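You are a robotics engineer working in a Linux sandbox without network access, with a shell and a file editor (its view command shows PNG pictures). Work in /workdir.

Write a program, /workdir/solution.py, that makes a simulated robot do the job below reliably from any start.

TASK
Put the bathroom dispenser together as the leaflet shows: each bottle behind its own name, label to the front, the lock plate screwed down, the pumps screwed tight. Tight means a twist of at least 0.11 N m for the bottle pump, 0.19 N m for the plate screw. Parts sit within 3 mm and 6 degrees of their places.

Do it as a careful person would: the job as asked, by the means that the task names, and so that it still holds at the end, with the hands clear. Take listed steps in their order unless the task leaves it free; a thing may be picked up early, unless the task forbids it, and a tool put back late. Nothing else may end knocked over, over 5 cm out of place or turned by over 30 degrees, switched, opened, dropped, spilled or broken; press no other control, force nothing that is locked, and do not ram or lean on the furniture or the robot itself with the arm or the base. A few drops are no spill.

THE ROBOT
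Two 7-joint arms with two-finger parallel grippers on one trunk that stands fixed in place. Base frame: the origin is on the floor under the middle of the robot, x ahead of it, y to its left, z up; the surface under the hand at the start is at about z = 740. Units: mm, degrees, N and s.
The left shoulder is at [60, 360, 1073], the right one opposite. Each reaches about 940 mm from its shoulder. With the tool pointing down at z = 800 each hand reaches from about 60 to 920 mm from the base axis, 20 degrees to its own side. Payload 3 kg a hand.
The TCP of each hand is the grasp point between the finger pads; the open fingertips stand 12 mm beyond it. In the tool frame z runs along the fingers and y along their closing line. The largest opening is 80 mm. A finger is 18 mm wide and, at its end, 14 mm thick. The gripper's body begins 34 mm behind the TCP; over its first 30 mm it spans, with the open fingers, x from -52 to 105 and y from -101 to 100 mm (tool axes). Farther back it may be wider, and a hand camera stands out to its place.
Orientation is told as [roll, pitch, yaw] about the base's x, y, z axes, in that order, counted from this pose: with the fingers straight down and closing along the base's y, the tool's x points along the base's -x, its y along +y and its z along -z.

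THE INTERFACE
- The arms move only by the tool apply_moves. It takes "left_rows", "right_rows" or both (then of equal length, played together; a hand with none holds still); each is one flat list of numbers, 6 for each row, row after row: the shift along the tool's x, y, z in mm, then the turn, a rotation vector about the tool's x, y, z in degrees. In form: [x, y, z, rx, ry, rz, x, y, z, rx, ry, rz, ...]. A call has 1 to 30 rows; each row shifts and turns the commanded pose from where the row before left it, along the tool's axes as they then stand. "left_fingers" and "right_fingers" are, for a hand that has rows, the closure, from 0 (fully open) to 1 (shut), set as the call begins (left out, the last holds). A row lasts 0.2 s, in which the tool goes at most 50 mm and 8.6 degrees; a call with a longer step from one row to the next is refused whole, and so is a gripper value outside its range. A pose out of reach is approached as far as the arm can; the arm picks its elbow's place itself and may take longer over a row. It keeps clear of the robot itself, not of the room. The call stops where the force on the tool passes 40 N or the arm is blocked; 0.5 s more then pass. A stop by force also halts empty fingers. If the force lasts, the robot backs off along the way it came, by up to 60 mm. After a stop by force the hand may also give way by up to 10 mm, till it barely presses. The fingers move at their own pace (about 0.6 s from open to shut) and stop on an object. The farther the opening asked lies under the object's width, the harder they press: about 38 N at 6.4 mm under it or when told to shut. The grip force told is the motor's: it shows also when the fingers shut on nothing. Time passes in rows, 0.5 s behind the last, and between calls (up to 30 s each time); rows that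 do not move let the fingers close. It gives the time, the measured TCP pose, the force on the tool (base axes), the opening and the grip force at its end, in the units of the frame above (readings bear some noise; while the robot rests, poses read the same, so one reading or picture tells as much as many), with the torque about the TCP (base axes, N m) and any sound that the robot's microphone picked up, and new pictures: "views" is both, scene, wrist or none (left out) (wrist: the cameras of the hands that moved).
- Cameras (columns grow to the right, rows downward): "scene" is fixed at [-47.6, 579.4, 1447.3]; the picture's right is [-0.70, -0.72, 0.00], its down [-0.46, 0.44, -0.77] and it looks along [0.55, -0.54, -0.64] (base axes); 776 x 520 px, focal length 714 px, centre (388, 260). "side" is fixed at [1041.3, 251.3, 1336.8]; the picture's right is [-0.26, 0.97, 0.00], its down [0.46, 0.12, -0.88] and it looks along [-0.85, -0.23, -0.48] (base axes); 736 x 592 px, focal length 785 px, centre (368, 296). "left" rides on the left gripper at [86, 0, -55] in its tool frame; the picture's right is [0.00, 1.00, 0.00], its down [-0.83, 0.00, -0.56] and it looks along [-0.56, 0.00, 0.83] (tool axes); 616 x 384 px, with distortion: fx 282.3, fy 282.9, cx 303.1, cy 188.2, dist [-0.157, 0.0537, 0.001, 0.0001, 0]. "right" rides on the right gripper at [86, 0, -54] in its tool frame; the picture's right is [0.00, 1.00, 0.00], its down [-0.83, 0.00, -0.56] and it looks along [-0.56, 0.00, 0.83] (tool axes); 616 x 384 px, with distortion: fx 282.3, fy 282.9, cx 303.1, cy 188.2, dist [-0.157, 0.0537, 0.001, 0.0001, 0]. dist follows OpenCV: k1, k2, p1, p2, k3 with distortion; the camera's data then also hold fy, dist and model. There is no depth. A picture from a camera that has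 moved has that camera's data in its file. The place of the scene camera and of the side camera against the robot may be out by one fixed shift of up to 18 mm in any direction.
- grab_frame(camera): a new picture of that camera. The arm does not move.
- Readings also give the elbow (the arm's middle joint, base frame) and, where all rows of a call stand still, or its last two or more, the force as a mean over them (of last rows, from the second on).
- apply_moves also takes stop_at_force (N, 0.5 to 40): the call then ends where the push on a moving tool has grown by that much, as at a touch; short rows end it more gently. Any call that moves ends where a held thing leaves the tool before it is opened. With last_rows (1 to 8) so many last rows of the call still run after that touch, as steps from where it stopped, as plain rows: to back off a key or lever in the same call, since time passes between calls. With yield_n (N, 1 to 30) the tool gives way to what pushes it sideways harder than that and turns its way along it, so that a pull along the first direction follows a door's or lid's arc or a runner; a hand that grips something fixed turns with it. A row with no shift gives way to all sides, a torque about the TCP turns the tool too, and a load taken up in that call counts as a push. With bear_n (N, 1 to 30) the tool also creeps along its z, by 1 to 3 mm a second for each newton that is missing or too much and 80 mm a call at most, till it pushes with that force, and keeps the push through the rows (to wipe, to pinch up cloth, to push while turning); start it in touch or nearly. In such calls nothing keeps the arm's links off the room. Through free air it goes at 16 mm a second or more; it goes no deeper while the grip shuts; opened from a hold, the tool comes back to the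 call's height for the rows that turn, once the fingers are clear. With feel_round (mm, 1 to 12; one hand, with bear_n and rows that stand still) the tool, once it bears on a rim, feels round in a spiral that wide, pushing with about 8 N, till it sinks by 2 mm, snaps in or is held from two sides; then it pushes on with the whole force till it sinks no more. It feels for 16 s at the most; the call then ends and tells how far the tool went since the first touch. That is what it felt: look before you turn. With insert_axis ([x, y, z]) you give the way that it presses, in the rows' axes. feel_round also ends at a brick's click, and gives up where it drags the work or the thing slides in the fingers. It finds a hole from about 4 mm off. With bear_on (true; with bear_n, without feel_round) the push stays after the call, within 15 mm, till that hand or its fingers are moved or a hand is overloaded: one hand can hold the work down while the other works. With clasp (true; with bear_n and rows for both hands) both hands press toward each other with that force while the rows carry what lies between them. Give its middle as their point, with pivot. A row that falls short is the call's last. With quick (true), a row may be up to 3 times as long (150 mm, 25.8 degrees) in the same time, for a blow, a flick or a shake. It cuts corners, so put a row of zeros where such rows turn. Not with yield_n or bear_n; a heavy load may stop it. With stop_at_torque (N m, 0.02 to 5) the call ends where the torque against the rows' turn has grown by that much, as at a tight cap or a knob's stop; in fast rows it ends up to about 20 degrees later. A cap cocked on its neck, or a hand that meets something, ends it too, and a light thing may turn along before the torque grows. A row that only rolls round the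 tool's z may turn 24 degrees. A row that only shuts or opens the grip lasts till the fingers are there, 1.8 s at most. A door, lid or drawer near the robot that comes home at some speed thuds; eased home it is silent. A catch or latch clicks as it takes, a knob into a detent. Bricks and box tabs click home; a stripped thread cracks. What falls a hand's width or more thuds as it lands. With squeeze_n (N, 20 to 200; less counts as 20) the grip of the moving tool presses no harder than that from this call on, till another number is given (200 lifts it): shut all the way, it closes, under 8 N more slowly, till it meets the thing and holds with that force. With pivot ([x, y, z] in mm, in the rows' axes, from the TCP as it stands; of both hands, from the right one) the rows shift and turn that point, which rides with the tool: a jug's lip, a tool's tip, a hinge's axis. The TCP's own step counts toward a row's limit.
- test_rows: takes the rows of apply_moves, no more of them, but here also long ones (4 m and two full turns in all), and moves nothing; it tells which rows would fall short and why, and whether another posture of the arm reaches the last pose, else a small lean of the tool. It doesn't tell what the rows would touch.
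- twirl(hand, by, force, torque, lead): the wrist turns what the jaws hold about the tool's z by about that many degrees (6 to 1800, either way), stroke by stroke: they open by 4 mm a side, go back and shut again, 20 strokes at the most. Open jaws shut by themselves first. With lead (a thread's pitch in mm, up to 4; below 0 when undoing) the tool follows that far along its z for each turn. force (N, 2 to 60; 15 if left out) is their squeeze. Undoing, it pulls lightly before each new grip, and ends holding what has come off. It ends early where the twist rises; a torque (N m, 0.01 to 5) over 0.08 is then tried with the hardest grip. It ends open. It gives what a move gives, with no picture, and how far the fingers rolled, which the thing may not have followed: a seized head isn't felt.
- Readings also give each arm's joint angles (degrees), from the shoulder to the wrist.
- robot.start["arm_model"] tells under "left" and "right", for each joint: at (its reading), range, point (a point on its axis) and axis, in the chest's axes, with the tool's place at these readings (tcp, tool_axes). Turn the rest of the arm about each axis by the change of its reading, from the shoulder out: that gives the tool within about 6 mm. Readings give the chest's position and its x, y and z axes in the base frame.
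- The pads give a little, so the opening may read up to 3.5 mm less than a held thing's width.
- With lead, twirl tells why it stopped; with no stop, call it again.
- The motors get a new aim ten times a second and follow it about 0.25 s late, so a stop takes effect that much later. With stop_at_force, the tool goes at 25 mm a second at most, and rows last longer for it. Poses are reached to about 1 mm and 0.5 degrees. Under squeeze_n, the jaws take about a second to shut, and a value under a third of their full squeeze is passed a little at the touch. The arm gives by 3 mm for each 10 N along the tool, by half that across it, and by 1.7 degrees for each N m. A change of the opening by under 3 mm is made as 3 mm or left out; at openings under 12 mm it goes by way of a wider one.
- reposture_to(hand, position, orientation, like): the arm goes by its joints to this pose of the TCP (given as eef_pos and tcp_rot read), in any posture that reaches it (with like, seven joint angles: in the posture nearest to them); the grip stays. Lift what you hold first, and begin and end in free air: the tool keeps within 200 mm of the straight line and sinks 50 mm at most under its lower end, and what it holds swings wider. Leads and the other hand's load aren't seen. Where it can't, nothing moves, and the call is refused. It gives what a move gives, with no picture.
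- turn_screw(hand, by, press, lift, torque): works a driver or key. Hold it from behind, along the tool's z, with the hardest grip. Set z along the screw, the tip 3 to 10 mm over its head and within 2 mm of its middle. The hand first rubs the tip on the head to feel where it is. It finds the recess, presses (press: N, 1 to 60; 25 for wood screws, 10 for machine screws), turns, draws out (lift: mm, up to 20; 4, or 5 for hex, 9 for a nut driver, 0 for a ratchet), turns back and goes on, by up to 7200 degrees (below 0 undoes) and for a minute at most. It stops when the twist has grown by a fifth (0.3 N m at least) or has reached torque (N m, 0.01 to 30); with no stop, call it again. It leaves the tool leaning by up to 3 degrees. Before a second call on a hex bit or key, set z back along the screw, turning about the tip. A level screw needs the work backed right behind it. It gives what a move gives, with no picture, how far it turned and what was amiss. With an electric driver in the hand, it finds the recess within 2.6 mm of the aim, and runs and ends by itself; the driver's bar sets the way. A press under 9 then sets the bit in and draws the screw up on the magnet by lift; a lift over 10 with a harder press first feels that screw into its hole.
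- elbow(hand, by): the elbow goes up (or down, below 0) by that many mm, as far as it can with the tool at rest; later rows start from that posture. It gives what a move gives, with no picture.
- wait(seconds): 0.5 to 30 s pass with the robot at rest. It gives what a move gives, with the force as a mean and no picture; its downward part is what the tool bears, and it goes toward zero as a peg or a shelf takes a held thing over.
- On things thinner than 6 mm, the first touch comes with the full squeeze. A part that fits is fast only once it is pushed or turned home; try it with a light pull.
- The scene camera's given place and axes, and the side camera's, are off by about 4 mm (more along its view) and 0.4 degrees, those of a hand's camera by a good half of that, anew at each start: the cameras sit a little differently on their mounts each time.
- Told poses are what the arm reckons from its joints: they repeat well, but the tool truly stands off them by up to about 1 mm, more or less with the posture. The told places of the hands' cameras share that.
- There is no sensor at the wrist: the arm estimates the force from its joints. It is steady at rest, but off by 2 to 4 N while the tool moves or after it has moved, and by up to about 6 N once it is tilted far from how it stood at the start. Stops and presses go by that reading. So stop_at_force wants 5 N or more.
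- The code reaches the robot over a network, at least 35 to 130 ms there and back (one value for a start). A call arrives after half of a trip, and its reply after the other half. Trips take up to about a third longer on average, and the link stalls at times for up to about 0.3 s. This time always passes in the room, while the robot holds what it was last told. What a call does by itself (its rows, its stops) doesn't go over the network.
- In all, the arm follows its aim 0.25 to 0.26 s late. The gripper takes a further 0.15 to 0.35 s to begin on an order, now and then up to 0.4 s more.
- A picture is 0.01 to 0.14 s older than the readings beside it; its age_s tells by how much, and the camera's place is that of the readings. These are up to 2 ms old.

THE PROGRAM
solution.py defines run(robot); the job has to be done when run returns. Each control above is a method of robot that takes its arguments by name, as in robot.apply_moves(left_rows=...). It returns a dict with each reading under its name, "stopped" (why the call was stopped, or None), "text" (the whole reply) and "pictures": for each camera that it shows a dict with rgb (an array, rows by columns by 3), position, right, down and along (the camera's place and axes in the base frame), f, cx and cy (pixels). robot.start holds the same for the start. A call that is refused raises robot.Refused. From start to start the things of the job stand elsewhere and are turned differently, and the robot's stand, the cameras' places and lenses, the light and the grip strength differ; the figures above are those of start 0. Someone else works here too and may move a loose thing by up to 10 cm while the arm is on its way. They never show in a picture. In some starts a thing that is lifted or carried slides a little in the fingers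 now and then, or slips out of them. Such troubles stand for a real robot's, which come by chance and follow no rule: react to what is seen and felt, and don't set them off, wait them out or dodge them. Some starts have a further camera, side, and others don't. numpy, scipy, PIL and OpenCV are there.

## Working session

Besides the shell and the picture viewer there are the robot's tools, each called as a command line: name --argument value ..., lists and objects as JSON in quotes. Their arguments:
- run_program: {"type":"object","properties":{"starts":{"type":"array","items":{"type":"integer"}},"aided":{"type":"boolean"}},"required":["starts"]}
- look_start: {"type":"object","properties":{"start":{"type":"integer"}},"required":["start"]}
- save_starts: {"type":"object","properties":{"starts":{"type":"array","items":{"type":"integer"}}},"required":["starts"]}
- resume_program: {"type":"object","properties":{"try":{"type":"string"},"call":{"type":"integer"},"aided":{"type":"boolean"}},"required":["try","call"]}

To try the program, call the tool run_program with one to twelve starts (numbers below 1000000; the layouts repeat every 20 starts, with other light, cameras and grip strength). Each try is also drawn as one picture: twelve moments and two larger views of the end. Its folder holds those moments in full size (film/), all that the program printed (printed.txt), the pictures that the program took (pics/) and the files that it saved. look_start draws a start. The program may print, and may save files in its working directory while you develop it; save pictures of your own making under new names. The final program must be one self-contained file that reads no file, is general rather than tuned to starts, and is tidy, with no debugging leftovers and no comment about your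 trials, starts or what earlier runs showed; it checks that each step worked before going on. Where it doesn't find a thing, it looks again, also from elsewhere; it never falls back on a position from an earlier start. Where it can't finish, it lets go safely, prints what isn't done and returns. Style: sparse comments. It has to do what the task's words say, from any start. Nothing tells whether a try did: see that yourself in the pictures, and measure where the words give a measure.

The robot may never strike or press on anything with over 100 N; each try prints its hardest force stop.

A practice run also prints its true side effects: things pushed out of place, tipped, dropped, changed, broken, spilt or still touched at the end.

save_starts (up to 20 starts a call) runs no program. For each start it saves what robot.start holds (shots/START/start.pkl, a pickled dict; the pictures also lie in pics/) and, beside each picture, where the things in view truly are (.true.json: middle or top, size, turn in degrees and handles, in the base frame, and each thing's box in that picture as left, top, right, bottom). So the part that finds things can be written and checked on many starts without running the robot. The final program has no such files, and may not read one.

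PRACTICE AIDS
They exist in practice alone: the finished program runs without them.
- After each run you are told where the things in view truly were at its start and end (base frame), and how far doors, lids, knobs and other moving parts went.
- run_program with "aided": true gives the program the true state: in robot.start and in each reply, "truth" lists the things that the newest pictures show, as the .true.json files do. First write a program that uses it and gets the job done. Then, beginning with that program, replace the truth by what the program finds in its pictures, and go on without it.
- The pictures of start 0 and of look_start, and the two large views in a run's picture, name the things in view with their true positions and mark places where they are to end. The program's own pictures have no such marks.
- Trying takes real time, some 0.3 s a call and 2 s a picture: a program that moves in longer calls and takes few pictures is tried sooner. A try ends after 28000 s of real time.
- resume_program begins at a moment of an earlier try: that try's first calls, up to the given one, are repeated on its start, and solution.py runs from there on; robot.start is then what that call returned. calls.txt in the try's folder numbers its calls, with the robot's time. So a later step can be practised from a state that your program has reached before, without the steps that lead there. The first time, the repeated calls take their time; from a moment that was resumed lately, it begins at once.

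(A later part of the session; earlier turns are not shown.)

```bash
cd /workdir/dev; cat src/e_hands.py
```

```text
# ---------------------------------------------------------------- hands in the scene

PARKED, APART = 540.0, 270.0
ACROSS = PARKED - APART
SHUT = 1.6


@lru_cache(None)
def leaning(lean, half):
    return spin(Y * (90 + lean)) @ spin(Z * half)


def fingertips_at(point, R):
    """The tool's pose that has the lowest edge of the fingers at a point."""
    ends = FINGER_ENDS @ R.T
    return point - ends[ends[:, 2] < ends[:, 2].min() + 1].mean(0), R


class Scene:
    """The things on the board, as last seen."""

    def __init__(self):
        self.floor = TABLE_HEIGHT + BOARD_THICKNESS
        self.board = Thing(BOARD, upright((470, 0, self.floor)), "board", False)
        self.things = []
        self.fixtures = self.add(FIXTURES, "stands", self.board)
        self.leaflet = self.add(LEAFLET, "leaflet", self.board)

    def add(self, model, name, carrier=None):
        self.things.append(Thing(model, upright((0, 0, 0)), name, False, carrier))
        return self.things[-1]

    def resting(self, *but):
        return [thing for thing in self.things if thing.found and not thing.held and thing not in but]

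    @property
    def ceiling(self):
        tops = [thing.corners[:, 2].max() for thing in self.resting(self.leaflet)]
        return max([self.floor + POCKET_FLOOR + BOTTLE_HEIGHT, *tops]) + 22

    def on_board(self, points, margin=0.0):
        return np.all(np.abs(carry(inverse(self.board.pose), points)[:, :2]) < BOARD_HALF + margin, axis=1)

    def over_ground(self, points):
        """How far the lowest point is above the board, or above the table beside it."""
        return (points[:, 2] - self.floor + BOARD_THICKNESS * ~self.on_board(points, 8)).min()

    def obstacles(self, *but):
        return Obstacles(self.resting(*but))

    def backdrop(self):
        """The leaflet, which is the only obstacle that stands taller than the ceiling."""
        return Obstacles([self.leaflet] if self.leaflet.found else [])

    def way_down(self, model, tool, obstacles):
        """The least gap round a hand on its way down to a pose."""
        gap = Obstacles.FAR * (self.over_ground(carry(tool, model.corners)) > 0)
        for height in (4, 15, 35, 70):
            if gap > 2:
                gap = min(gap, obstacles.clearance(model, drawn(tool, height)))
        return gap

    def across(self, thing, side):
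        """The grasps at one station of a fallen thing."""
        rolled = spin(Z * thing.roll)
        for lean, half in itertools.product(side.leans, (0, 180)):
            R = rolled @ leaning(lean, half)
            p = Z * side.station - R[:, 2] * side.back
            p += thing.R[2] * max(0, 0.6 - self.over_ground(carry(compose(thing.pose, (p, R)), FINGER_ENDS)))
            yield Grasp((p, R), side.opening, side.width, abs(lean) / 40, True)

    def grasps(self, thing):
        if thing.tipped:
            return [grasp for side in thing.model.sides for grasp in self.across(thing, side)]
        return thing.model.grasps

    def levelled(self, thing, grasps):
        """The grasps, and if the thing lies a little askew, the same with the hand turned as if it did not."""
        swing, grasps = swing_between(thing.R[:, 2], Z), list(grasps)
        for grasp in grasps[:len(grasps) * (3 < norm(swing) < 32)]:
            p, R = grip_on(thing, grasp)
            tool = p, spin(swing) @ R
            tool = raised(tool, max(0, 0.6 - self.over_ground(carry(tool, FINGER_ENDS))))
            grasps.append(grasp._replace(pose=compose(inverse(thing.pose), tool), cost=grasp.cost + 0.5))
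        return grasps

    def snatches(self, thing):
        """Grasps that start beside or askew of a hemmed-in thing, which the fingers then drag into line."""
        obstacles, cloud, grasps = self.obstacles(thing), carry(thing.pose, thing.model.cloud), []
        aside, ends = unit(np.cross(Z, thing.R[:, 2])), thing.model.corners[:, 2]
        stations = np.arange(ends.min(), ends.max() + 2, 6)
        for station, skew, offset in itertools.product(stations, range(-40, 41, 10), range(-30, 31, 10)):
            pivot, ghosts = thing.at(0, 0, station), []
            for share in (0.5, 1):
                S = spin(Z * skew * share)
                ghosts.append(Thing(thing.model, (pivot + share * offset * aside + S @ (thing.p - pivot), S @ thing.R)))
            if all(obstacles.clearance(thing.model, raised(ghost.pose, 5)) > 0 for ghost in ghosts) or not (skew or offset):
                for grasp in self.across(ghosts[1], Side(station, 0, 0, (0, 20, -20, 40, -40), 4)):
                    tool = compose(ghosts[1].pose, grasp.pose)
                    x, y, z = carry(inverse(tool), cloud).T
                    opening = 10 * int(np.abs(y[np.abs(x) < 14]).max(initial=0) / 5 + 2)
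                    at_end = station > ends.max() - 20 or station < ends.min() + 5
                    cost = grasp.cost + (abs(skew) + abs(offset)) / 40 + at_end
                    if opening <= 80 and all(np.any((np.abs(x - pad) < 3.5) & (z < FINGERTIP - 3)) for pad in (-3.5, 3.5)):
                        grasps.append(grasp._replace(opening=opening, cost=cost, start=compose(inverse(thing.pose), tool)))
        return grasps

    def pinches(self, screw):
        """Ways to pick a screw up anyhow. The fingers turn it into line as they shut."""
        point = at_height(screw.middle, screw.corners[:, 2].min() + (0.8 if screw.lies else 6))
        leans, grasps = (0, 15, -15, 22, -22, 30, -30, 45, -45, 52, -52), []
        for yaw, lean, aside in itertools.product(range(0, 360, 15), leans, (0, -5, 5)):
            skew = int(abs(wrap(yaw - heading(screw.R[:, 2]), 180))) * int(screw.lies)
            tool = fingertips_at(point + aside * pointing(yaw)[:, 0], pointing(yaw, lean))
            pose = compose(inverse(screw.pose), tool)
            grasps.append(Grasp(pose, 20 + skew // 8, 0, skew / 25 + abs(lean) / 30 + abs(aside) / 4, True, pose))
        return grasps

    def centred(self, thing, grasp, obstacles):
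        """A snatch, begun a little to one side where the hand has more room."""
        (p, R), model, itself = grip_on(thing, grasp), gripper(grasp.opening), Obstacles([thing])
        nudges = sorted(itertools.product((-4, -2, 0, 2, 4), repeat=3), key=norm)
        tool = max(((p + (x, y, 0), spin(Z * 1.2 * yaw) @ R) for x, y, yaw in nudges),
                   key=lambda tool: min(10, self.way_down(model, tool, obstacles), 3 * itself.clearance(model, tool)))
        return grasp._replace(start=compose(inverse(thing.pose), tool))

    def refit(self, thing, views, reaches=NEAR):
        """Fits a thing in the ways that it can have moved where it is, with no more play than it needs."""
        if thing.model is SCREW and not thing.carrier:
            return fit_area(thing, views, self.resting(thing))
        tries, frame = [(thing.pose, FLAT if thing.fallen else thing.model.standing)], LEVEL
        if thing.held:
            hand = thing.carrier
            plays = thing.model.in_hand if views[0].lens is hand.lens else [IN_OTHER_HAND]
            slid = [(thing.p + slide * hand.pose[1] @ hand.slideway, thing.R) for slide in (6, 12)]
            tries = [(thing.pose, play) for play in plays] + [(pose, plays[-1]) for pose in slid]
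            frame = hand.pose[1] @ spin(Y * heading(thing.local[1][::-2, 2]))
        best = -np.inf, None, 0
        for start, play in tries:
            if best[0] < SURE_MATCH:
                thing.pose = start
                if fit(thing, views, self.resting(), play, frame, reaches) > best[0] + 0.1:
                    best = thing.match, thing.pose, thing.support
        thing.pose = best[1]
        for thing.pose in thing.doubles if 0.35 < best[0] < 0.92 else ():
            if fit(thing, views, self.resting(), FLAT, LEVEL, reaches) > best[0] + 0.06 and thing.support > best[2]:
                best = thing.match, thing.pose, thing.support
        thing.match, thing.pose, thing.support = best
        return thing.match

    def shows(self, thing, views, within=np.inf):
        """Whether the views show a thing about where it should be. If so, its pose is refined."""
        if thing.held and not thing.model.in_hand:
            return True
        before = thing.pose
        near = self.refit(thing, views), thing.pose
        if thing.match < SURE_MATCH:
            thing.pose = before
            if self.refit(thing, views, WIDE) < near[0] + 0.1 * (near[0] > GOOD_MATCH):
                thing.match, thing.pose = near
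        if thing.match > GOOD_MATCH and (thing.held or norm(thing.p - before[0]) < within):
            return True
        thing.pose = before
        return False


class Obstacles:
    FAR = 30.0

    def __init__(self, things):
        self.cloud = np.vstack([np.zeros((0, 3))] + [carry(thing.pose, thing.model.cloud) for thing in things])

    def distance(self, point):
        return np.linalg.norm(self.cloud - point, axis=1).min(initial=np.inf)

    def clearance(self, model, pose):
        """The gap round a model at a pose."""
        local, gap = carry(inverse(pose), self.cloud), self.FAR
        local = local[np.all((local > model.corners.min(0) - gap) & (local < model.corners.max(0) + gap), axis=1)]
        for solid in model.solids:
            near = np.all((local > solid.corners.min(0) - gap) & (local < solid.corners.max(0) + gap), axis=1)
            gap = solid.distance(local[near]).min(initial=gap)
            if gap < 0:
                break
        return gap


def grip_on(thing, grasp):
    """The tool's pose as the fingers begin to shut."""
    return compose(thing.pose, grasp.start or grasp.pose)


class Hand(Arm):
    """An arm with its camera and its load, which keeps clear of the scene."""

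    def __init__(self, link, name, scene):
        super().__init__(link, name)
        self.scene, self.other = scene, None
        self.lens = Lens(link.now["pictures"][name], self.pose)
        self.load, self.grasp, self.misses = None, None, []

    @property
    def body(self):
        return Thing(gripper(round(self.width)), self.pose)

    def parts(self, tool):
        """The hand and its load with the tool at a pose."""
        load = [Thing(self.load.model, compose(tool, self.load.local))] if self.load else []
        return [Thing(gripper(round(self.width)), tool), *load]

    def height(self, tool):
        """How far hand and load are above the board."""
        return min(part.corners[:, 2].min() for part in self.parts(tool)) - self.scene.floor

    def above(self, pose, extra=0.0):
        """The pose, raised till hand and load are over everything on the board."""
        return raised(pose, max(0, self.scene.ceiling + extra - self.scene.floor - self.height(pose)))

    def from_other(self, pose):
        """How far the wrist is from the other arm's shoulder."""
        return norm((backed(pose, WRIST_BACK)[0] - self.other.shoulder)[:2])

    def leeway(self, goals):
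        """The least room, up to what is enough, that the joints and the other arm leave on the way through these poses."""
        way = self.way(goals, 40, 20)
        return min(6, self.room(way).min(), min(map(self.from_other, way)) / 5 - 50)

    def reach(self, pose, opening=None):
        if not self.load and self.wound > 95:
            self.park()
        self.travel(pose, opening)
        self.raise_elbow()

    def travel(self, pose, opening):
        """Up, across and down to a pose. The hand turns where the arm has room for it, and rises near the leaflet."""
        if -self.side * pose[0][1] > ACROSS:
            self.other.park(pose[0][1])
        leaflet, start, goal = self.scene.backdrop(), self.above(self.aim), self.above(pose)
        bend = max([], [(start[0], goal[1])], [(goal[0], start[1])], key=lambda bend: self.leeway([start, *bend, goal]))
        for extra in range(0, 161, 20):
            goals = [self.above(end, extra) for end in (start, *bend, goal)]
            parts = [part for tool in self.way(goals, 40, 20) for part in self.parts(tool)]
            if all(part.corners[:, 2].min() > self.scene.ceiling - 8 and leaflet.clearance(part.model, part.pose) > 8
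                   for part in parts):
                break
        goals = goals[norm(goals[0][0] - self.aim[0]) < 2:] + [pose] * (norm(goals[-1][0] - pose[0]) > 0.1)
        if opening is not None and abs(opening - self.width) > 3:
            self.go(*goals[:1])
            self.go(*goals[1:] or goals, opening=opening)
        else:
            self.go(*goals)
        self.feel_load()

    def is_clear(self, start, goal, obstacles):
        """Whether hand and load pass from one pose to the other with room to spare."""
        way = self.way([start, goal], 20, 12)[::-1]
        if not all(self.height(tool) > 10 and self.from_other(tool) > 235
                   and all(obstacles.clearance(part.model, part.pose) > 11 for part in self.parts(tool)) for tool in way):
            return False
        _, room, knuckles = self.postures(way)
        return room.min() > 3 and min(map(obstacles.distance, knuckles)) > WRIST_RADIUS

    def low_ways(self, pose):
        """Ways to a pose that begin low down and rise on the way; first those from which the load would fall least."""
        scene, ends = self.scene, (self.aim, pose)
        heights, top = [self.height(end) for end in ends], scene.ceiling - scene.floor
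        corners = np.vstack([ring(pose[0], radius, 12) for radius in (70, 120, 180)])
        corners = [self.aim[0], pose[0], *corners[scene.on_board(corners, -50)]]
        ways = []
        for low, corner, turned in itertools.product((14, 30, 48, 66, 95, 125), corners, (0, 1)):
            for high in {max(top, heights[1]), max(low, heights[1], top * (heights[1] > 100))}:
                stops = (self.aim[0], 0, max(low, heights[0])), (corner, turned, low), (corner, 1, high), (pose[0], 1, high)
                way = [(at_height(p, ends[end][0][2] + level - heights[end]), ends[end][1]) for p, end, level in stops]
                levels = [heights[0], *(level for _, _, level in stops), heights[1]]
                lengths = [norm(b[0] - a[0]) for a, b in itertools.pairwise([self.aim, *way, pose])]
                ways.append((np.convolve(levels, (1, 1), "valid") @ lengths + 60 * sum(lengths), way))
        return [way for _, way in sorted(ways, key=lambda entry: entry[0])]

    def sidestep(self, obstacles):
        """Takes the load a little aside where it would brush against something on its way up."""
        p, R = self.aim

        def gap(by, top):
            tools = [(p + by + Z * z, R) for z in range(0, top + 1, 20)]
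            return min(obstacles.clearance(part.model, part.pose) for tool in tools for part in self.parts(tool))

        if gap(0, 160) < 4:
            least = min(gap(0, 0), 5) - 1
            ways = [by for radius in (0, 8, 16, 28) for by in ring(0 * Z, radius, 12) if gap(by / 2, 0) > least]
            self.sink((p + max(ways, key=lambda by: min(8, gap(by, 160)) - norm(by) / 10), R))

< truncated lines 294-340 >
...f.other.load) and self.from_other((p, R)) > 235
                    and from_own > 265 and R[2, 2] < 0.3 and R[2, 0] > -0.9 and missed < 2):
                gap = self.scene.way_down(gripper(grasp.opening), (p, R), obstacles)
                if gap > 2:
                    fair[i] = (ramp(across, 0, ACROSS) + 1.5 * (across > ACROSS) + 3 * ramp(-from_own, -310, -265)
                               + 4 * ramp(-gap, -10, -2) + 2 * missed)
        if fair:
            ends, top = [poses[i] for i in fair], self.scene.ceiling + 110
            joints, rooms, knuckles = self.postures(ends + [(at_height(p, max(p[2] + 30, top)), R) for p, R in ends])
            for i, q, room, knuckle in zip(fair, joints, rooms.reshape(2, -1).min(0), knuckles):
                gap = obstacles.distance(knuckle) - WRIST_RADIUS
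                if room > 3 and gap > 0:
                    costs[i] = fair[i] + 1.5 * ramp(-room, -18, -3) + 4 * ramp(-gap, -25, 0) + 1.5 * ramp(-q[5], -25, -5)
        return costs

    # looking

    def in_the_way(self, tool):
        moving = {self.other.body: self.other.pose}
        if self.other.load:
            moving[self.other.load] = self.other.load.pose
        if self.load:
            moving[self.load] = compose(tool, self.load.local)
        return moving

    def view(self):
        self.play([STILL], views="wrist")
        return View(self.link.now["pictures"][self.name], self.lens, self.pose, self.width, self.in_the_way(self.pose))

    def view_from(self, pose):
        """A view from a pose, or from as near to it as the arm reaches."""
        inward = unit(at_height(self.shoulder, pose[0][2]) - pose[0])
        poses = [(pose[0] + inward * distance, pose[1]) for distance in range(0, 241, 20)]
        self.reach(poses[np.argmax(self.room(poses) > 8)])
        return self.view()

    def viewpoint(self, at, distance, yaw, pitch=0.0, aside=0.0):
        R = pointing(yaw, pitch)
        ray = R @ spin(Y * -25) @ spin(X * aside) @ Z
        p = at - ray * distance - R @ self.lens.mount[0]
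        return p + ray * (self.above((p, R))[0][2] - p[2]) / ray[2], R

    def look_at(self, points, subject=None, unlike=(), facing=None, distances=(200, 290), pitches=(0, 18, -14)):
        """A view of the points, from the nearest place that shows most of them from a new side."""
        centre, others = points.mean(0), self.scene.resting()
        leans = [(0, 0), (0, 30), (0, -30)] if self.load else [(pitch, 0) for pitch in pitches]
        poses = [self.viewpoint(centre, distance, yaw, *lean)
                 for distance in distances for yaw in range(0, 360, 30) for lean in leans]
        leaflet, here, wrist = self.scene.backdrop(), self.aim[0], self.read("joint angles")[6]
        options = []
        for pose, room in zip(poses, self.room(poses)):
            if room > 8 and self.side * pose[0][1] > -ACROSS and norm((pose[0] - self.other.aim[0])[:2]) > 240:
                sight = Sight(self.lens, pose, self.width, self.in_the_way(pose))
                side = unit(sight.eye[0] - centre)
                cost = norm(pose[0] - here) / 3000 + abs(self.wrist_angle(*pose) - wrist) / 2000
                cost += norm(sight.eye[0] - centre) / 1000 + ramp(-room, -28, -8) / 4
                cost += max([ramp(side @ unit(view.eye[0] - centre), 0.7, 1) / 2 for view in unlike], default=0)
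                behind = points + (points - sight.eye[0]) * (points[:, 2:] - self.scene.floor) / (sight.eye[0] - points)[:, 2:]
                cost += 0.3 * np.mean(~self.scene.on_board(behind))
                cost += 0 if facing is None else ramp(-side @ facing, -0.55, -0.2)
                options.append((cost, sight))
        best, chosen = np.inf, None
        for cost, sight in sorted(options, key=lambda option: option[0]):
            if cost < best and all(leaflet.clearance(part.model, part.pose) > 20 for part in self.parts(sight.hand.pose)):
                cost += 1 - sight.sees(points, others, subject).mean()
                if cost < best:
                    best, chosen = cost, sight.hand.pose
        if chosen is None and max(distances) < 400:
            return self.look_at(points, subject, unlike, facing, (200, 300, 400))
        if chosen is None:
            raise Trouble(f"the {self.name} hand can't look there")
        self.reach(chosen)
        return self.view()

    def check(self, thing, view=None):
        """Refines a thing's pose from where the hand is. A doubt that another look has cleared is not raised twice."""
        view, (p, R), match = view or self.view(), thing.pose, thing.match
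        in_view = view.sees(thing.marks, self.scene.resting(), thing).mean() > 0.3
        if in_view and not self.scene.shows(thing, [view], 25):
            thing.match = match
            if thing.doubted is None or norm(thing.doubted - thing.local[0]) > 3:
                thing.doubted = thing.local[0]
                thing.phantoms += [thing.middle] * (thing.carrier is None)
                raise Trouble(f"the {thing.name} is not where it was")
        if not thing.held and thing.match < min(SURE_MATCH, match - 0.2) and norm(thing.p - p) < 5:
            thing.match, thing.pose = match, (p, R)
        if R[:, 2] @ thing.R[:, 2] < 0:
            raise Trouble(f"the {thing.name} lies the other way round")

    # handling

    @property
    def hold(self):
        """The grasp as it is now."""
        return self.grasp._replace(pose=inverse(self.load.local))

    @property
    def load_slid(self):
        return abs(self.width - self.grasp.width) > 3 or self.width < SHUT

    @property
    def slideway(self):
        """The way in which a load slides between the pads, in the tool's frame."""
        return unit(-self.pose[1][2] * (1, 0, 1) + 0.01 * Z)

    def feel_load(self):
        if self.load and self.load_slid:
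            raise Trouble(f"the {self.load.name} slipped in the fingers")

    def span(self, local):
        """How wide the load is between the pads, at this pose in the tool's frame."""
        x, y, z = carry(local, self.load.model.cloud).T
        between = y[(np.abs(x) < 9.5) & (z > -8) & (z < FINGERTIP)]
        return np.ptp(between) if len(between) else 0.0

    def find_load(self):
        """Finds the load again where it has slid in the fingers. If they now hold another part of it, the grasp is rough."""
        thing, views, slid = self.load, [self.view()], self.load_slid
        if not slid and self.scene.shows(thing, views):
            return
        (p, R), down, step = thing.local, self.slideway, min(6, np.ptp(thing.model.corners[:, 2]) / 8)
        slides = [n * step for n in range(-1, 11) if abs(self.span((p + n * step * down, R)) - self.width - 1) < 4]
        likeliest = np.median(slides) if slid and slides else 0
        best = 0, 0, (p + likeliest * down, R)
        for reaches, guesses in ((NEAR, itertools.product((0, -1, 1), slides[:5] or [0], (0, -8, 8, -16, 16, -26, 26))),
                                 (WIDE, itertools.product([0], step * np.arange(-1, 5), range(-120, 49, 8)))):
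            for x, slide, tilt in guesses if best[1] < 0.6 else ():
                thing.local = spin(Y * tilt) @ (p + slide * down) + step * x * X, spin(Y * tilt) @ R
                match = fit(thing, views, self.scene.resting(), SLID, self.pose[1], reaches)
                match -= min(0.12, 0.03 * norm([x, (slide - likeliest) / step, tilt / 10]))
                if match > GOOD_MATCH and thing.support > 55 and match + thing.support / 300 > best[0]:
                    best = match + thing.support / 300, match, thing.local
        thing.local, thing.doubted = best[2], None
        rough = self.grasp.rough or slid and thing.model is not DRIVER or norm(rotvec_of(R.T @ thing.local[1])) > 30
        self.grasp = self.hold._replace(width=self.width, rough=rough)

    def is_caught(self):
        """Whether a light pull shows that the load hangs in a thread."""
        thing, start = self.load, self.aim
        if (thing.model not in (SCREW, PUMP) or thing.p[2] < self.scene.floor + POST_HEIGHT
                or self.scene.obstacles().clearance(thing.model, thing.pose) > 5):
            return False
        self.play([STILL] * 3)
        before = self.read("wrist_force")[2]
        self.play(self.rows([raised(start, 6)], 3.0) + [STILL] * 3)
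        caught = self.read("wrist_force")[2] < np.clip(before, -1, 2) - 5
        if caught:
            self.play(self.rows([start], 3.0))
        return caught

    def unthread(self):
        """Turns the load back till it is free. Returns whether it is."""
        for _ in range(4):
            if not self.is_caught():
                return True
            p, R = self.load.pose
            self.play(self.rows([self.holding_at((p, spin(Z * 35) @ R))], 10.0))
        return False

    def rise(self, extra):
        """Goes up till it is this far over everything. Returns whether it got there."""
        for _ in range(12):
            top = self.above(self.aim, extra)
            if top[0][2] < self.aim[0][2] + 5:
                return True
            if self.strained:
                self.hoist(min(30, top[0][2] - self.aim[0][2]))
            elif self.play(self.rows([top], 15.0)) and not self.strained:
                break
        return False

    def retreat(self):
        """Leaves whatever it was at, into free air, in the usual posture."""
        self.play([STILL] * 3)
        if self.load and (self.grip(0) < SHUT or not self.unthread()):
            self.load.found = False
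            self.leave(None)
        if not self.load:
            self.grip(min(80, self.width + 18))
            meeting = self.other.load and norm(self.other.pose[0] - self.pose[0]) < 220
            self.play(self.rows([backed(self.aim, 100 if meeting else 20)], 8.0))
        with suppress(Trouble):
            if self.rise(30) and (self.strained or self.wound > 60) and self.rise(60):
                self.unwind(*self.above(self.aim, 100) if self.load else self.parking())
        self.strained = False
        if not self.load:
            self.grip(80)

    def close_on(self, thing, grasp):
        off = self.pose[1].T @ (grip_on(thing, grasp)[0] - self.pose[0])
        width = self.grip(0, thing.model.squeeze)
        if not (SHUT < width < grasp.opening - 5 if grasp.start else grasp.width - 4.5 < width < grasp.width + 2):
            self.grip(grasp.opening)
            thing.found = thing.held or thing.model is not SCREW
            raise Trouble(f"the {thing.name} was not gripped well")
        p, R = inverse(grasp.pose)
        thing.carrier, thing.local = self, (p + off * (1, 0, 1), R)
        self.load, self.grasp = thing, grasp._replace(width=width)

    def pick(self, thing, grasp):
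        def over():
            return drawn(grip_on(thing, grasp), drop)

        drop = thing.corners[:, 2].max() + 24 - grip_on(thing, grasp)[0][2]
        self.misses.append(grip_on(thing, grasp))
        self.reach(self.above(over()), grasp.opening)
        self.check(thing)
        self.go(over())
        self.check(thing)
        self.settle(over())
        if self.sink(grip_on(thing, grasp)) and self.pose[0][2] > grip_on(thing, grasp)[0][2] + 1.5:
            raise Trouble(f"the fingers met something on their way to the {thing.name}")
        self.close_on(thing, grasp)
        self.misses.pop()
        if not self.unthread():
            raise Trouble(f"the {thing.name} hangs in its thread")
        self.shift(Z * 14, step=7.0)
        self.feel_load()

    def push(self, thing, start, way):
        """Pushes a thing along with the shut fingers."""
        over = drawn(start, thing.corners[:, 2].max() + 25 - start[0][2])
        self.misses.append(start)
        self.other.park()
        self.reach(self.above(over), 0)
        self.check(thing)
        self.go(over)
        self.settle(over)
        if self.sink(raised(start, 6)) or self.sink(start, 6, 1.5) and self.pose[0][2] > start[0][2] + 3:
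            raise Trouble(f"the fingers met something on their way to the {thing.name}")
        level = max(start[0][2], self.pose[0][2] + 0.4)
        self.sink((at_height(start[0] + way + 4 * unit(way), level), start[1]), 15)
        thing.pose = thing.p + at_height(self.pose[0] - start[0], 0) - 4 * unit(way), thing.R
        self.go((self.aim[0] - 3 * unit(way), start[1]), drawn(self.aim, 20), step=8.0)
        self.go(self.above(self.aim))

    def holding_at(self, pose):
        """The tool's pose that puts the load at this pose."""
        return compose(pose, inverse(self.load.local))

    def easiest(self, seats):
        """The seat that the load is most easily put on."""
        poses = [raised(self.holding_at(seat.pose), 4 * self.grasp.rough) for seat in seats]
        costs = self.ease(poses, [self.grasp] * len(poses), self.scene.obstacles())
        if not np.isfinite(costs.min()):
            raise Trouble(f"the {self.name} hand can't put the {self.load.name} in its place")
        return seats[np.argmin(costs + [norm(rotvec_of(R.T @ self.aim[1])) / 1000 for _, R in poses])]

    def hover(self, seat, height):
        """Brings the load over a seat, looking at the load and at what it is to go on."""
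        self.other.park()
        self.bring(raised(self.holding_at(seat.pose), height + 10))
        for _ in range(2):
            view = self.view()
            self.check(self.load, view)
            if seat.carrier in self.scene.things and not self.scene.shows(seat.carrier, [view], 25):
                self.check(seat.carrier.carrier or seat.carrier, view)
            self.settle(raised(self.holding_at(seat.pose), height), self.load.local[0])

    def lower(self, pose, force=8.0):
        """Lowers the load till it rests. Returns how far it stays above the pose."""
        tool = self.holding_at(pose)
        if self.aim[0][2] < tool[0][2] + 16 or not self.sink(raised(tool, 4), force):
            self.sink(raised(tool, -9), force, 1.5)
        self.feel_load()
        return self.load.p[2] - pose[0][2]

    def lower_in(self, pose, slack=2.0, depth=5.0):
        """Lowers the load into its place, feeling round for the opening where it stands on a rim."""
        gap, before = self.lower(pose), np.inf
        while slack < gap < before - 2:
            self.play([STILL] * 2, bear_n=6, feel_round=4, insert_axis=(self.aim[1].T @ -Z).tolist())
            before, gap = gap, self.lower((at_height(self.load.p, pose[0][2]), self.load.R))
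        if not -depth < gap <= slack:
            raise Trouble(f"the {self.load.name} does not come to rest in its place")

    def leave(self, onto):
        self.load.pass_to(onto)
        self.load = None

    def withdraw(self, opening):
        self.grip(opening)
        self.go(backed(self.aim, 20), step=8.0)
        self.go(self.above(self.aim))

    def put_in(self, seat, height, slack=2.0):
        self.hover(seat, height)
        self.lower_in(seat.pose, slack)
        self.leave(seat.carrier)
        self.withdraw(self.grasp.opening)
```

```bash
cd /workdir/dev; sed -n 284,580p src/g_job.py
```

```text
        tools = [[backed(compose(pose, grips[hand]), back) for pose in poses] for hand in self.hands for back in (0, APPROACH)]
        _, rooms, knuckles = zip(*(self.hands[i // 2].postures(row) for i, row in enumerate(tools)))
        costs = np.where(np.min(rooms, axis=0) > 5, costs - np.min(rooms, axis=0).clip(0, 25), np.inf)
        for i in np.argsort(costs)[:np.isfinite(costs).sum()]:
            if (obstacles.clearance(thing.model, poses[i]) > 12
                    and all(obstacles.clearance(gripper(60), row[i]) > 20 for row in tools)
                    and all(obstacles.distance(row[i]) > WRIST_RADIUS + 20 for row in knuckles)):
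                return costs[i], poses[i]
        return np.inf, None

    def hand_over(self, thing, grasps):
        """Passes a held thing to the other hand, which takes it by one of the grasps."""
        giver, taker = thing.carrier, thing.carrier.other
        options = []
        for grasp in grasps:
            gap = room_between(giver.hold, grasp)
            cost, pose = self.meeting(thing, {giver: giver.hold.pose, taker: grasp.pose}) if gap > 3 else (np.inf, None)
            options.append((cost - min(gap, 15) + 5 * grasp.cost, grasp, pose))
        _, grasp, pose = min(options, key=lambda option: option[0])
        if not pose:
            raise Trouble(f"the {thing.name} can't be passed to the {taker.name} hand")

        def before(back):
            return backed(compose(thing.pose, grasp.pose), back)

        taker.park()
        giver.bring(giver.holding_at(pose))
        taker.reach(before(APPROACH), grasp.opening)
        for back in (60, 0):
            taker.check(thing)
            if taker.sink(before(back)):
                raise Trouble(f"the fingers met something on their way to the {thing.name}")
        taker.close_on(thing, grasp)
        giver.load = None
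        giver.grip(giver.grasp.opening)
        giver.go(backed(giver.aim, APPROACH), step=20.0)
        giver.park()
        taker.feel_load()


# ---------------------------------------------------------------- the job

TRIES = 14
STROKE = 186.5
TOUCH_OFFSET = 0.8
SCREW_TWIST, PUMP_TWIST = 0.3, 0.16


def turn_since(before, after, about):
    """How far the tool has turned clockwise, seen from above."""
    return about + wrap(swing_twist(before)[1] - swing_twist(after)[1] - about)


def seat_over(points, z):
    """The pose whose y axis runs from the last point to the first."""
    return upright(at_height(np.mean(points, axis=0), z), heading(points[0] - points[-1]) - 90)


class Job(Mover):

    def __init__(self, link):
        super().__init__(link)
        self.done, self.redone, self.driver_home, self.plate_aside = set(), Counter(), None, False
        self.screw_in, self.proud, self.pump_on, self.to_turn = {}, {}, {}, {}

    def seat_bottle(self, bottle):
        seat = self.holder.seat(0, self.pocket[bottle], POCKET_FLOOR)
        waiting = [other for other in self.bottles if other not in self.done and other is not bottle]
        for thing in (self.holder, *waiting, bottle):
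            self.find(thing)
        if bottle.fallen:
            self.move_to(bottle, sum(itertools.islice(self.free_spots(bottle, False), 4), []), STEEP)
        if not bottle.held:
            self.read_label(bottle)
        self.fetch(bottle, self.to_seats(bottle, [seat])).put_in(seat, POCKET_RIM - POCKET_FLOOR + 18, 18)
        bottle.pose = seat.pose
        view = self.look_at_side(bottle, 0)
        if not self.scene.shows(bottle, [view]):
            raise Trouble(f"the {bottle.name} does not stand in its pocket")
        bottle.pose = seat.pose
        if self.faces(bottle, [view]).get(0, 1) < PRINTED / 2:
            self.labelled.discard(bottle)
            raise Trouble(f"the {bottle.name} does not show its label")
        self.done.add(bottle)

    def plate_seats(self):
        return [self.holder.seat(0, 0, POST_HEIGHT, yaw=yaw) for yaw in (0, 180)]

    def lay_plate_aside(self):
        """Takes the plate to the open part of the board, before the middle bottle hems it in."""
        def is_aside(place):
            return (place.p - self.holder.p)[1] > 170

        plate, onward = self.plate, self.to_seats(self.plate, self.plate_seats())
        self.find(plate)
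        if plate.held or not is_aside(plate):
            groups = itertools.islice((stops for stops in self.free_spots(plate, False) if is_aside(stops[0])), 10)
            plans = ((self.plan(plate, onward, stop.pose), stop) for stop in itertools.chain(*groups))
            costs = {stop: plan.cost + norm(stop.p - plate.p) / 100 for plan, stop in plans if plan}
            if costs:
                self.move_to(plate, sorted(costs, key=costs.get)[:8], STEEP)
            elif plate.held:
                self.put_aside(plate.carrier)
        self.plate_aside = True

    def measure_tops(self):
        """Locates the holder by its posts. Returns the middles of the necks, in the holder's frame."""
        def tops():
            return ([self.holder.at(0, y, POST_HEIGHT) for y in POSTS],
                    [self.holder.at(0, y, POCKET_FLOOR + BOTTLE_HEIGHT) for y in POCKETS])

        self.find(self.holder)
        hand = self.looker(self.holder.p)
        view = hand.look_at(np.vstack(tops()), self.holder, distances=(200, 240))
        hand.check(self.holder, view)
        self.holder.pose = seat_over([centre_of(POST_TOP, top, view, "post") for top in tops()[0]], self.holder.p[2])
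        return carry(inverse(self.holder.pose), [centre_of(MOUTH, top, view, "neck") for top in tops()[1]])

    def lay_plate(self):
        necks = self.measure_tops()
        self.find(self.plate)
        hand = self.fetch(self.plate, self.to_seats(self.plate, self.plate_seats()))
        seat = hand.easiest(self.plate_seats())
        over_necks = Thing(None, compose(seat_over(necks, POST_HEIGHT), (0 * Z, seat.local[1])), carrier=self.holder)
        height = necks[0][2] - POST_HEIGHT
        hand.hover(over_necks, height + 6)
        for _ in range(3):
            view = hand.view()
            hand.check(self.plate, view)
            view.moving.clear()
            guess = min(carry(self.holder.pose, necks), key=lambda neck: norm(neck - view.eye[0]))
            error = centre_of(MOUTH, guess, view, "neck") - guess
            self.holder.pose = self.holder.p + error, self.holder.R
            hand.settle(raised(hand.holding_at(over_necks.pose), height + 6), self.plate.local[0])
            if norm(error) < 1.5:
                break
        hand.lower_in(raised(over_necks.pose, height - 9), 5, np.inf)
        if not hand.sink(raised(hand.holding_at(seat.pose), 6), 15, 3.0):
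            hand.settle(raised(hand.holding_at(seat.pose), 6), self.plate.local[0])
        hand.lower_in(seat.pose, 7)
        hand.leave(self.holder)
        hand.withdraw(hand.grasp.opening)
        self.plate.pose = self.plate_seats()[0].pose
        if not self.confirm(self.plate):
            raise Trouble("the lock plate does not lie on its posts")
        self.done.add(self.plate)

    def spare(self, things, used, place):
        """The handiest of the things that are not used up."""
        def handiness(thing):
            plan = thing.found and not thing.held and self.plan(thing, anything)
            away = norm((thing.p - place)[:2])
            return not thing.held, not thing.found, away > 10, not plan, thing.fallen, away + 50 * (plan.cost if plan else 0)

        return min((thing for thing in things if thing not in used.values()), key=handiness)

    def is_off_post(self, y, limit):
        """Whether the plate has been pushed off a post. A second look has to bear that out."""
        def is_off():
            return norm((self.plate.at(0, y, 0) - self.holder.at(0, y, 0))[:2]) > limit

        for thing in (self.holder, self.plate) if is_off() else ():
            self.find(thing)
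        return is_off()

    def true_plate(self, y):
        """Pinches one end of the plate into line with its post."""
        tools = [compose(self.holder.pose, (vec(0, 0.9 * y, POST_HEIGHT + 10), pointing(yaw))) for yaw in (90, -90)]
        hand = min(self.hands, key=lambda hand: (bool(hand.load), norm(tools[0][0] - hand.shoulder)))
        tool = tools[np.argmax(hand.room(tools))]
        hand.other.park()
        hand.reach(raised(tool, 30), 76)
        hand.settle(raised(tool, 20))
        if hand.sink(tool):
            raise Trouble("the fingers met something on their way to the lock plate")
        hand.grip(0, 30)
        hand.withdraw(60)
        self.plate.pose = self.plate_seats()[0].pose
        self.find(self.plate)

    def start_screw(self, y):
        """Stands a screw in a post. One that lies is first stood up in the post that a level hand gets at."""
        screw, post = self.spare(self.screws, self.screw_in, self.plate.at(0, y, 0)), y
        self.find(screw)
        if not (screw.carrier or screw.lies):
            self.topple(screw)
        if screw.carrier is not self.plate or abs(screw.local[0][1] - y) > 9:
            post = max(POSTS) if screw.fallen else y
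            if self.is_off_post(post, 2.5):
                self.true_plate(post)
            seats = turned(self.plate.seat(0, post, PLATE_THICKNESS + SCREW_LOOSE))
            hand = self.fetch(screw, self.to_seats(screw, seats, FLAT_HAND))
            self.stand_screw(hand, hand.easiest(seats))
        if post == y:
            self.screw_in[y], self.proud[screw] = screw, np.inf

    def stand_screw(self, hand, seat):
        """Pecks for the plate's hole, since feeling round on its rim would tip the screw, then feels for the post's."""
        screw, depth = hand.load, SCREW_LENGTH - SCREW_LOOSE
        hand.hover(seat, depth + 7)
        self.gauge_screw(hand, raised((seat.p + 8 * unit(at_height(self.plate.p, seat.p[2]) - seat.p), seat.R), depth))
        for aside in 0.8 * vec(0 * X, X, -X, Y, -Y):
            for look in range(4):
                hand.settle(raised(hand.holding_at(seat.pose), depth + 5), screw.local[0], 0.3)
                if look == 3 or not self.aim_screw(hand, seat.local[0][1]):
                    break
            goal = seat.p + aside, seat.R
            hand.settle(raised(hand.holding_at(goal), depth + 2), screw.local[0], 0.3)
            hand.sink(raised(hand.holding_at(goal), 3.5), 8, 1.5)
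            if screw.p[2] < seat.p[2] + depth - 2:
                break
            hand.shift(Z * 6)
        else:
            self.shed(hand)
            raise Trouble("the screw does not find the hole in the plate")
        try:
            hand.lower_in(goal, 1.6, 6)
        except Trouble:
            if hand.load_slid or not hand.is_caught():
                raise
        hand.leave(self.plate)
        hand.withdraw(hand.grasp.opening)

    def gauge_screw(self, hand, beside):
        """Touches the plate beside the hole, which tells how far the screw stands out of the fingers."""
        hand.go(raised(hand.holding_at(beside), 6))
        gap = hand.lower(beside)
        hand.load.pose = raised(hand.load.pose, -gap)
        hand.shift(Z * 5)

    def aim_screw(self, hand, y):
        """Locates the plate's hole and the held screw's recess. Returns whether the two have to be lined up anew."""
        screw, view, hole = hand.load, hand.view(), self.plate.at(0, y, PLATE_THICKNESS)
        with suppress(Trouble):
            self.plate.pose = self.plate.p + centre_of(HOLE, hole, view, "screw hole", SURE_MATCH) - hole, self.plate.R
        view.moving.clear()
        try:
            screw.pose = centre_of(HOLE, screw.p, view, "screw's head", 0.6), screw.R
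            if screw.crosswise and abs(shank_offset(screw, view)) > 1.3:
                raise Trouble("the screw sits askew in the fingers")
        except Trouble:
            self.shed(hand)
            raise
        return norm((screw.p - self.plate.at(0, y, 0))[:2]) > 0.5

    def stroke_start(self, hand, screw):
        """The yaw from which the wrist can turn a whole stroke clockwise."""
        return hand.yaw_for(screw.p, hand.WRIST_MID) + STROKE / 2

    def locate_head(self, hand, screw):
        view = hand.view()
        hand.check(self.plate, view)
        in_hole = screw.local
        if fit(screw, [view], [self.plate], vec(2, 2, 0, 0, 0, 0), reaches=(3, 2, 2)) < GOOD_MATCH:
            screw.local = in_hole

    def feel_head(self, hand, screw, y):
        """Touches the screw in a post with the shut fingers. Returns how far its head stands proud."""
        hand.check(self.plate)
        head, R = self.plate.seat(0, y, PLATE_THICKNESS + SCREW_HEAD), hand.aim[1]
        hand.grip(0)
        hand.go((head.p + Z * (FINGERTIP + 11), R), step=10.0)
        hand.sink((head.p + Z * (FINGERTIP - 7), R), 6, 1.5)
        proud = hand.pose[0][2] - FINGERTIP - TOUCH_OFFSET - head.p[2]
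        screw.pose = raised(head.pose, proud)
        hand.go((screw.p + Z * 24, R), step=10.0)
        hand.grip(20)
        return proud

    def twiddle(self, hand, screw, travel, leaning):
        """Turns a screw with the fingers, as far as takes it down by this much. One that leans is first pinched straight."""
        (p, R), lead = (screw.p + Z * SCREW.grasps[0].pose[0][2], hand.aim[1]), SCREW_PITCH * STROKE / 360
        lowest = self.plate.at(0, 0, PLATE_THICKNESS)[2] + FINGERTIP + TOUCH_OFFSET + 0.6
        hand.settle((p + Z * 12, R))
        if hand.sink((at_height(p, max(p[2], lowest)), R)):
            raise Trouble("the fingers met something on their way to the screw")
        for turn in (90, -90) * 2 * leaning:
            hand.grip(0, 20)
            hand.grip(20)
            hand.roll(turn)
        for z in np.maximum(lowest, p[2] - np.arange(0, travel, lead)):
            hand.settle((at_height(p, z), R), tolerance=0.6)
            if hand.grip(0, 20) < 6:
                break
            hand.play([[0, 0, min(1.5, z - lowest), 0, 0, 0]])
            hand.roll(STROKE)
            hand.grip(20)
            hand.play([[0, 0, -3, 0, 0, 0]])
            hand.roll(-STROKE)
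        hand.grip(20)
        hand.go((p + Z * 15, R), step=8.0)

    def run_down(self, y, rest):
        """Turns a screw in till its head is felt to be no more than this far above the plate."""
        screw = self.screw_in[y]
        hand = self.looker(screw.p)
        hand.reach((screw.p + Z * 30, pointing(self.stroke_start(hand, screw))), 20)
```

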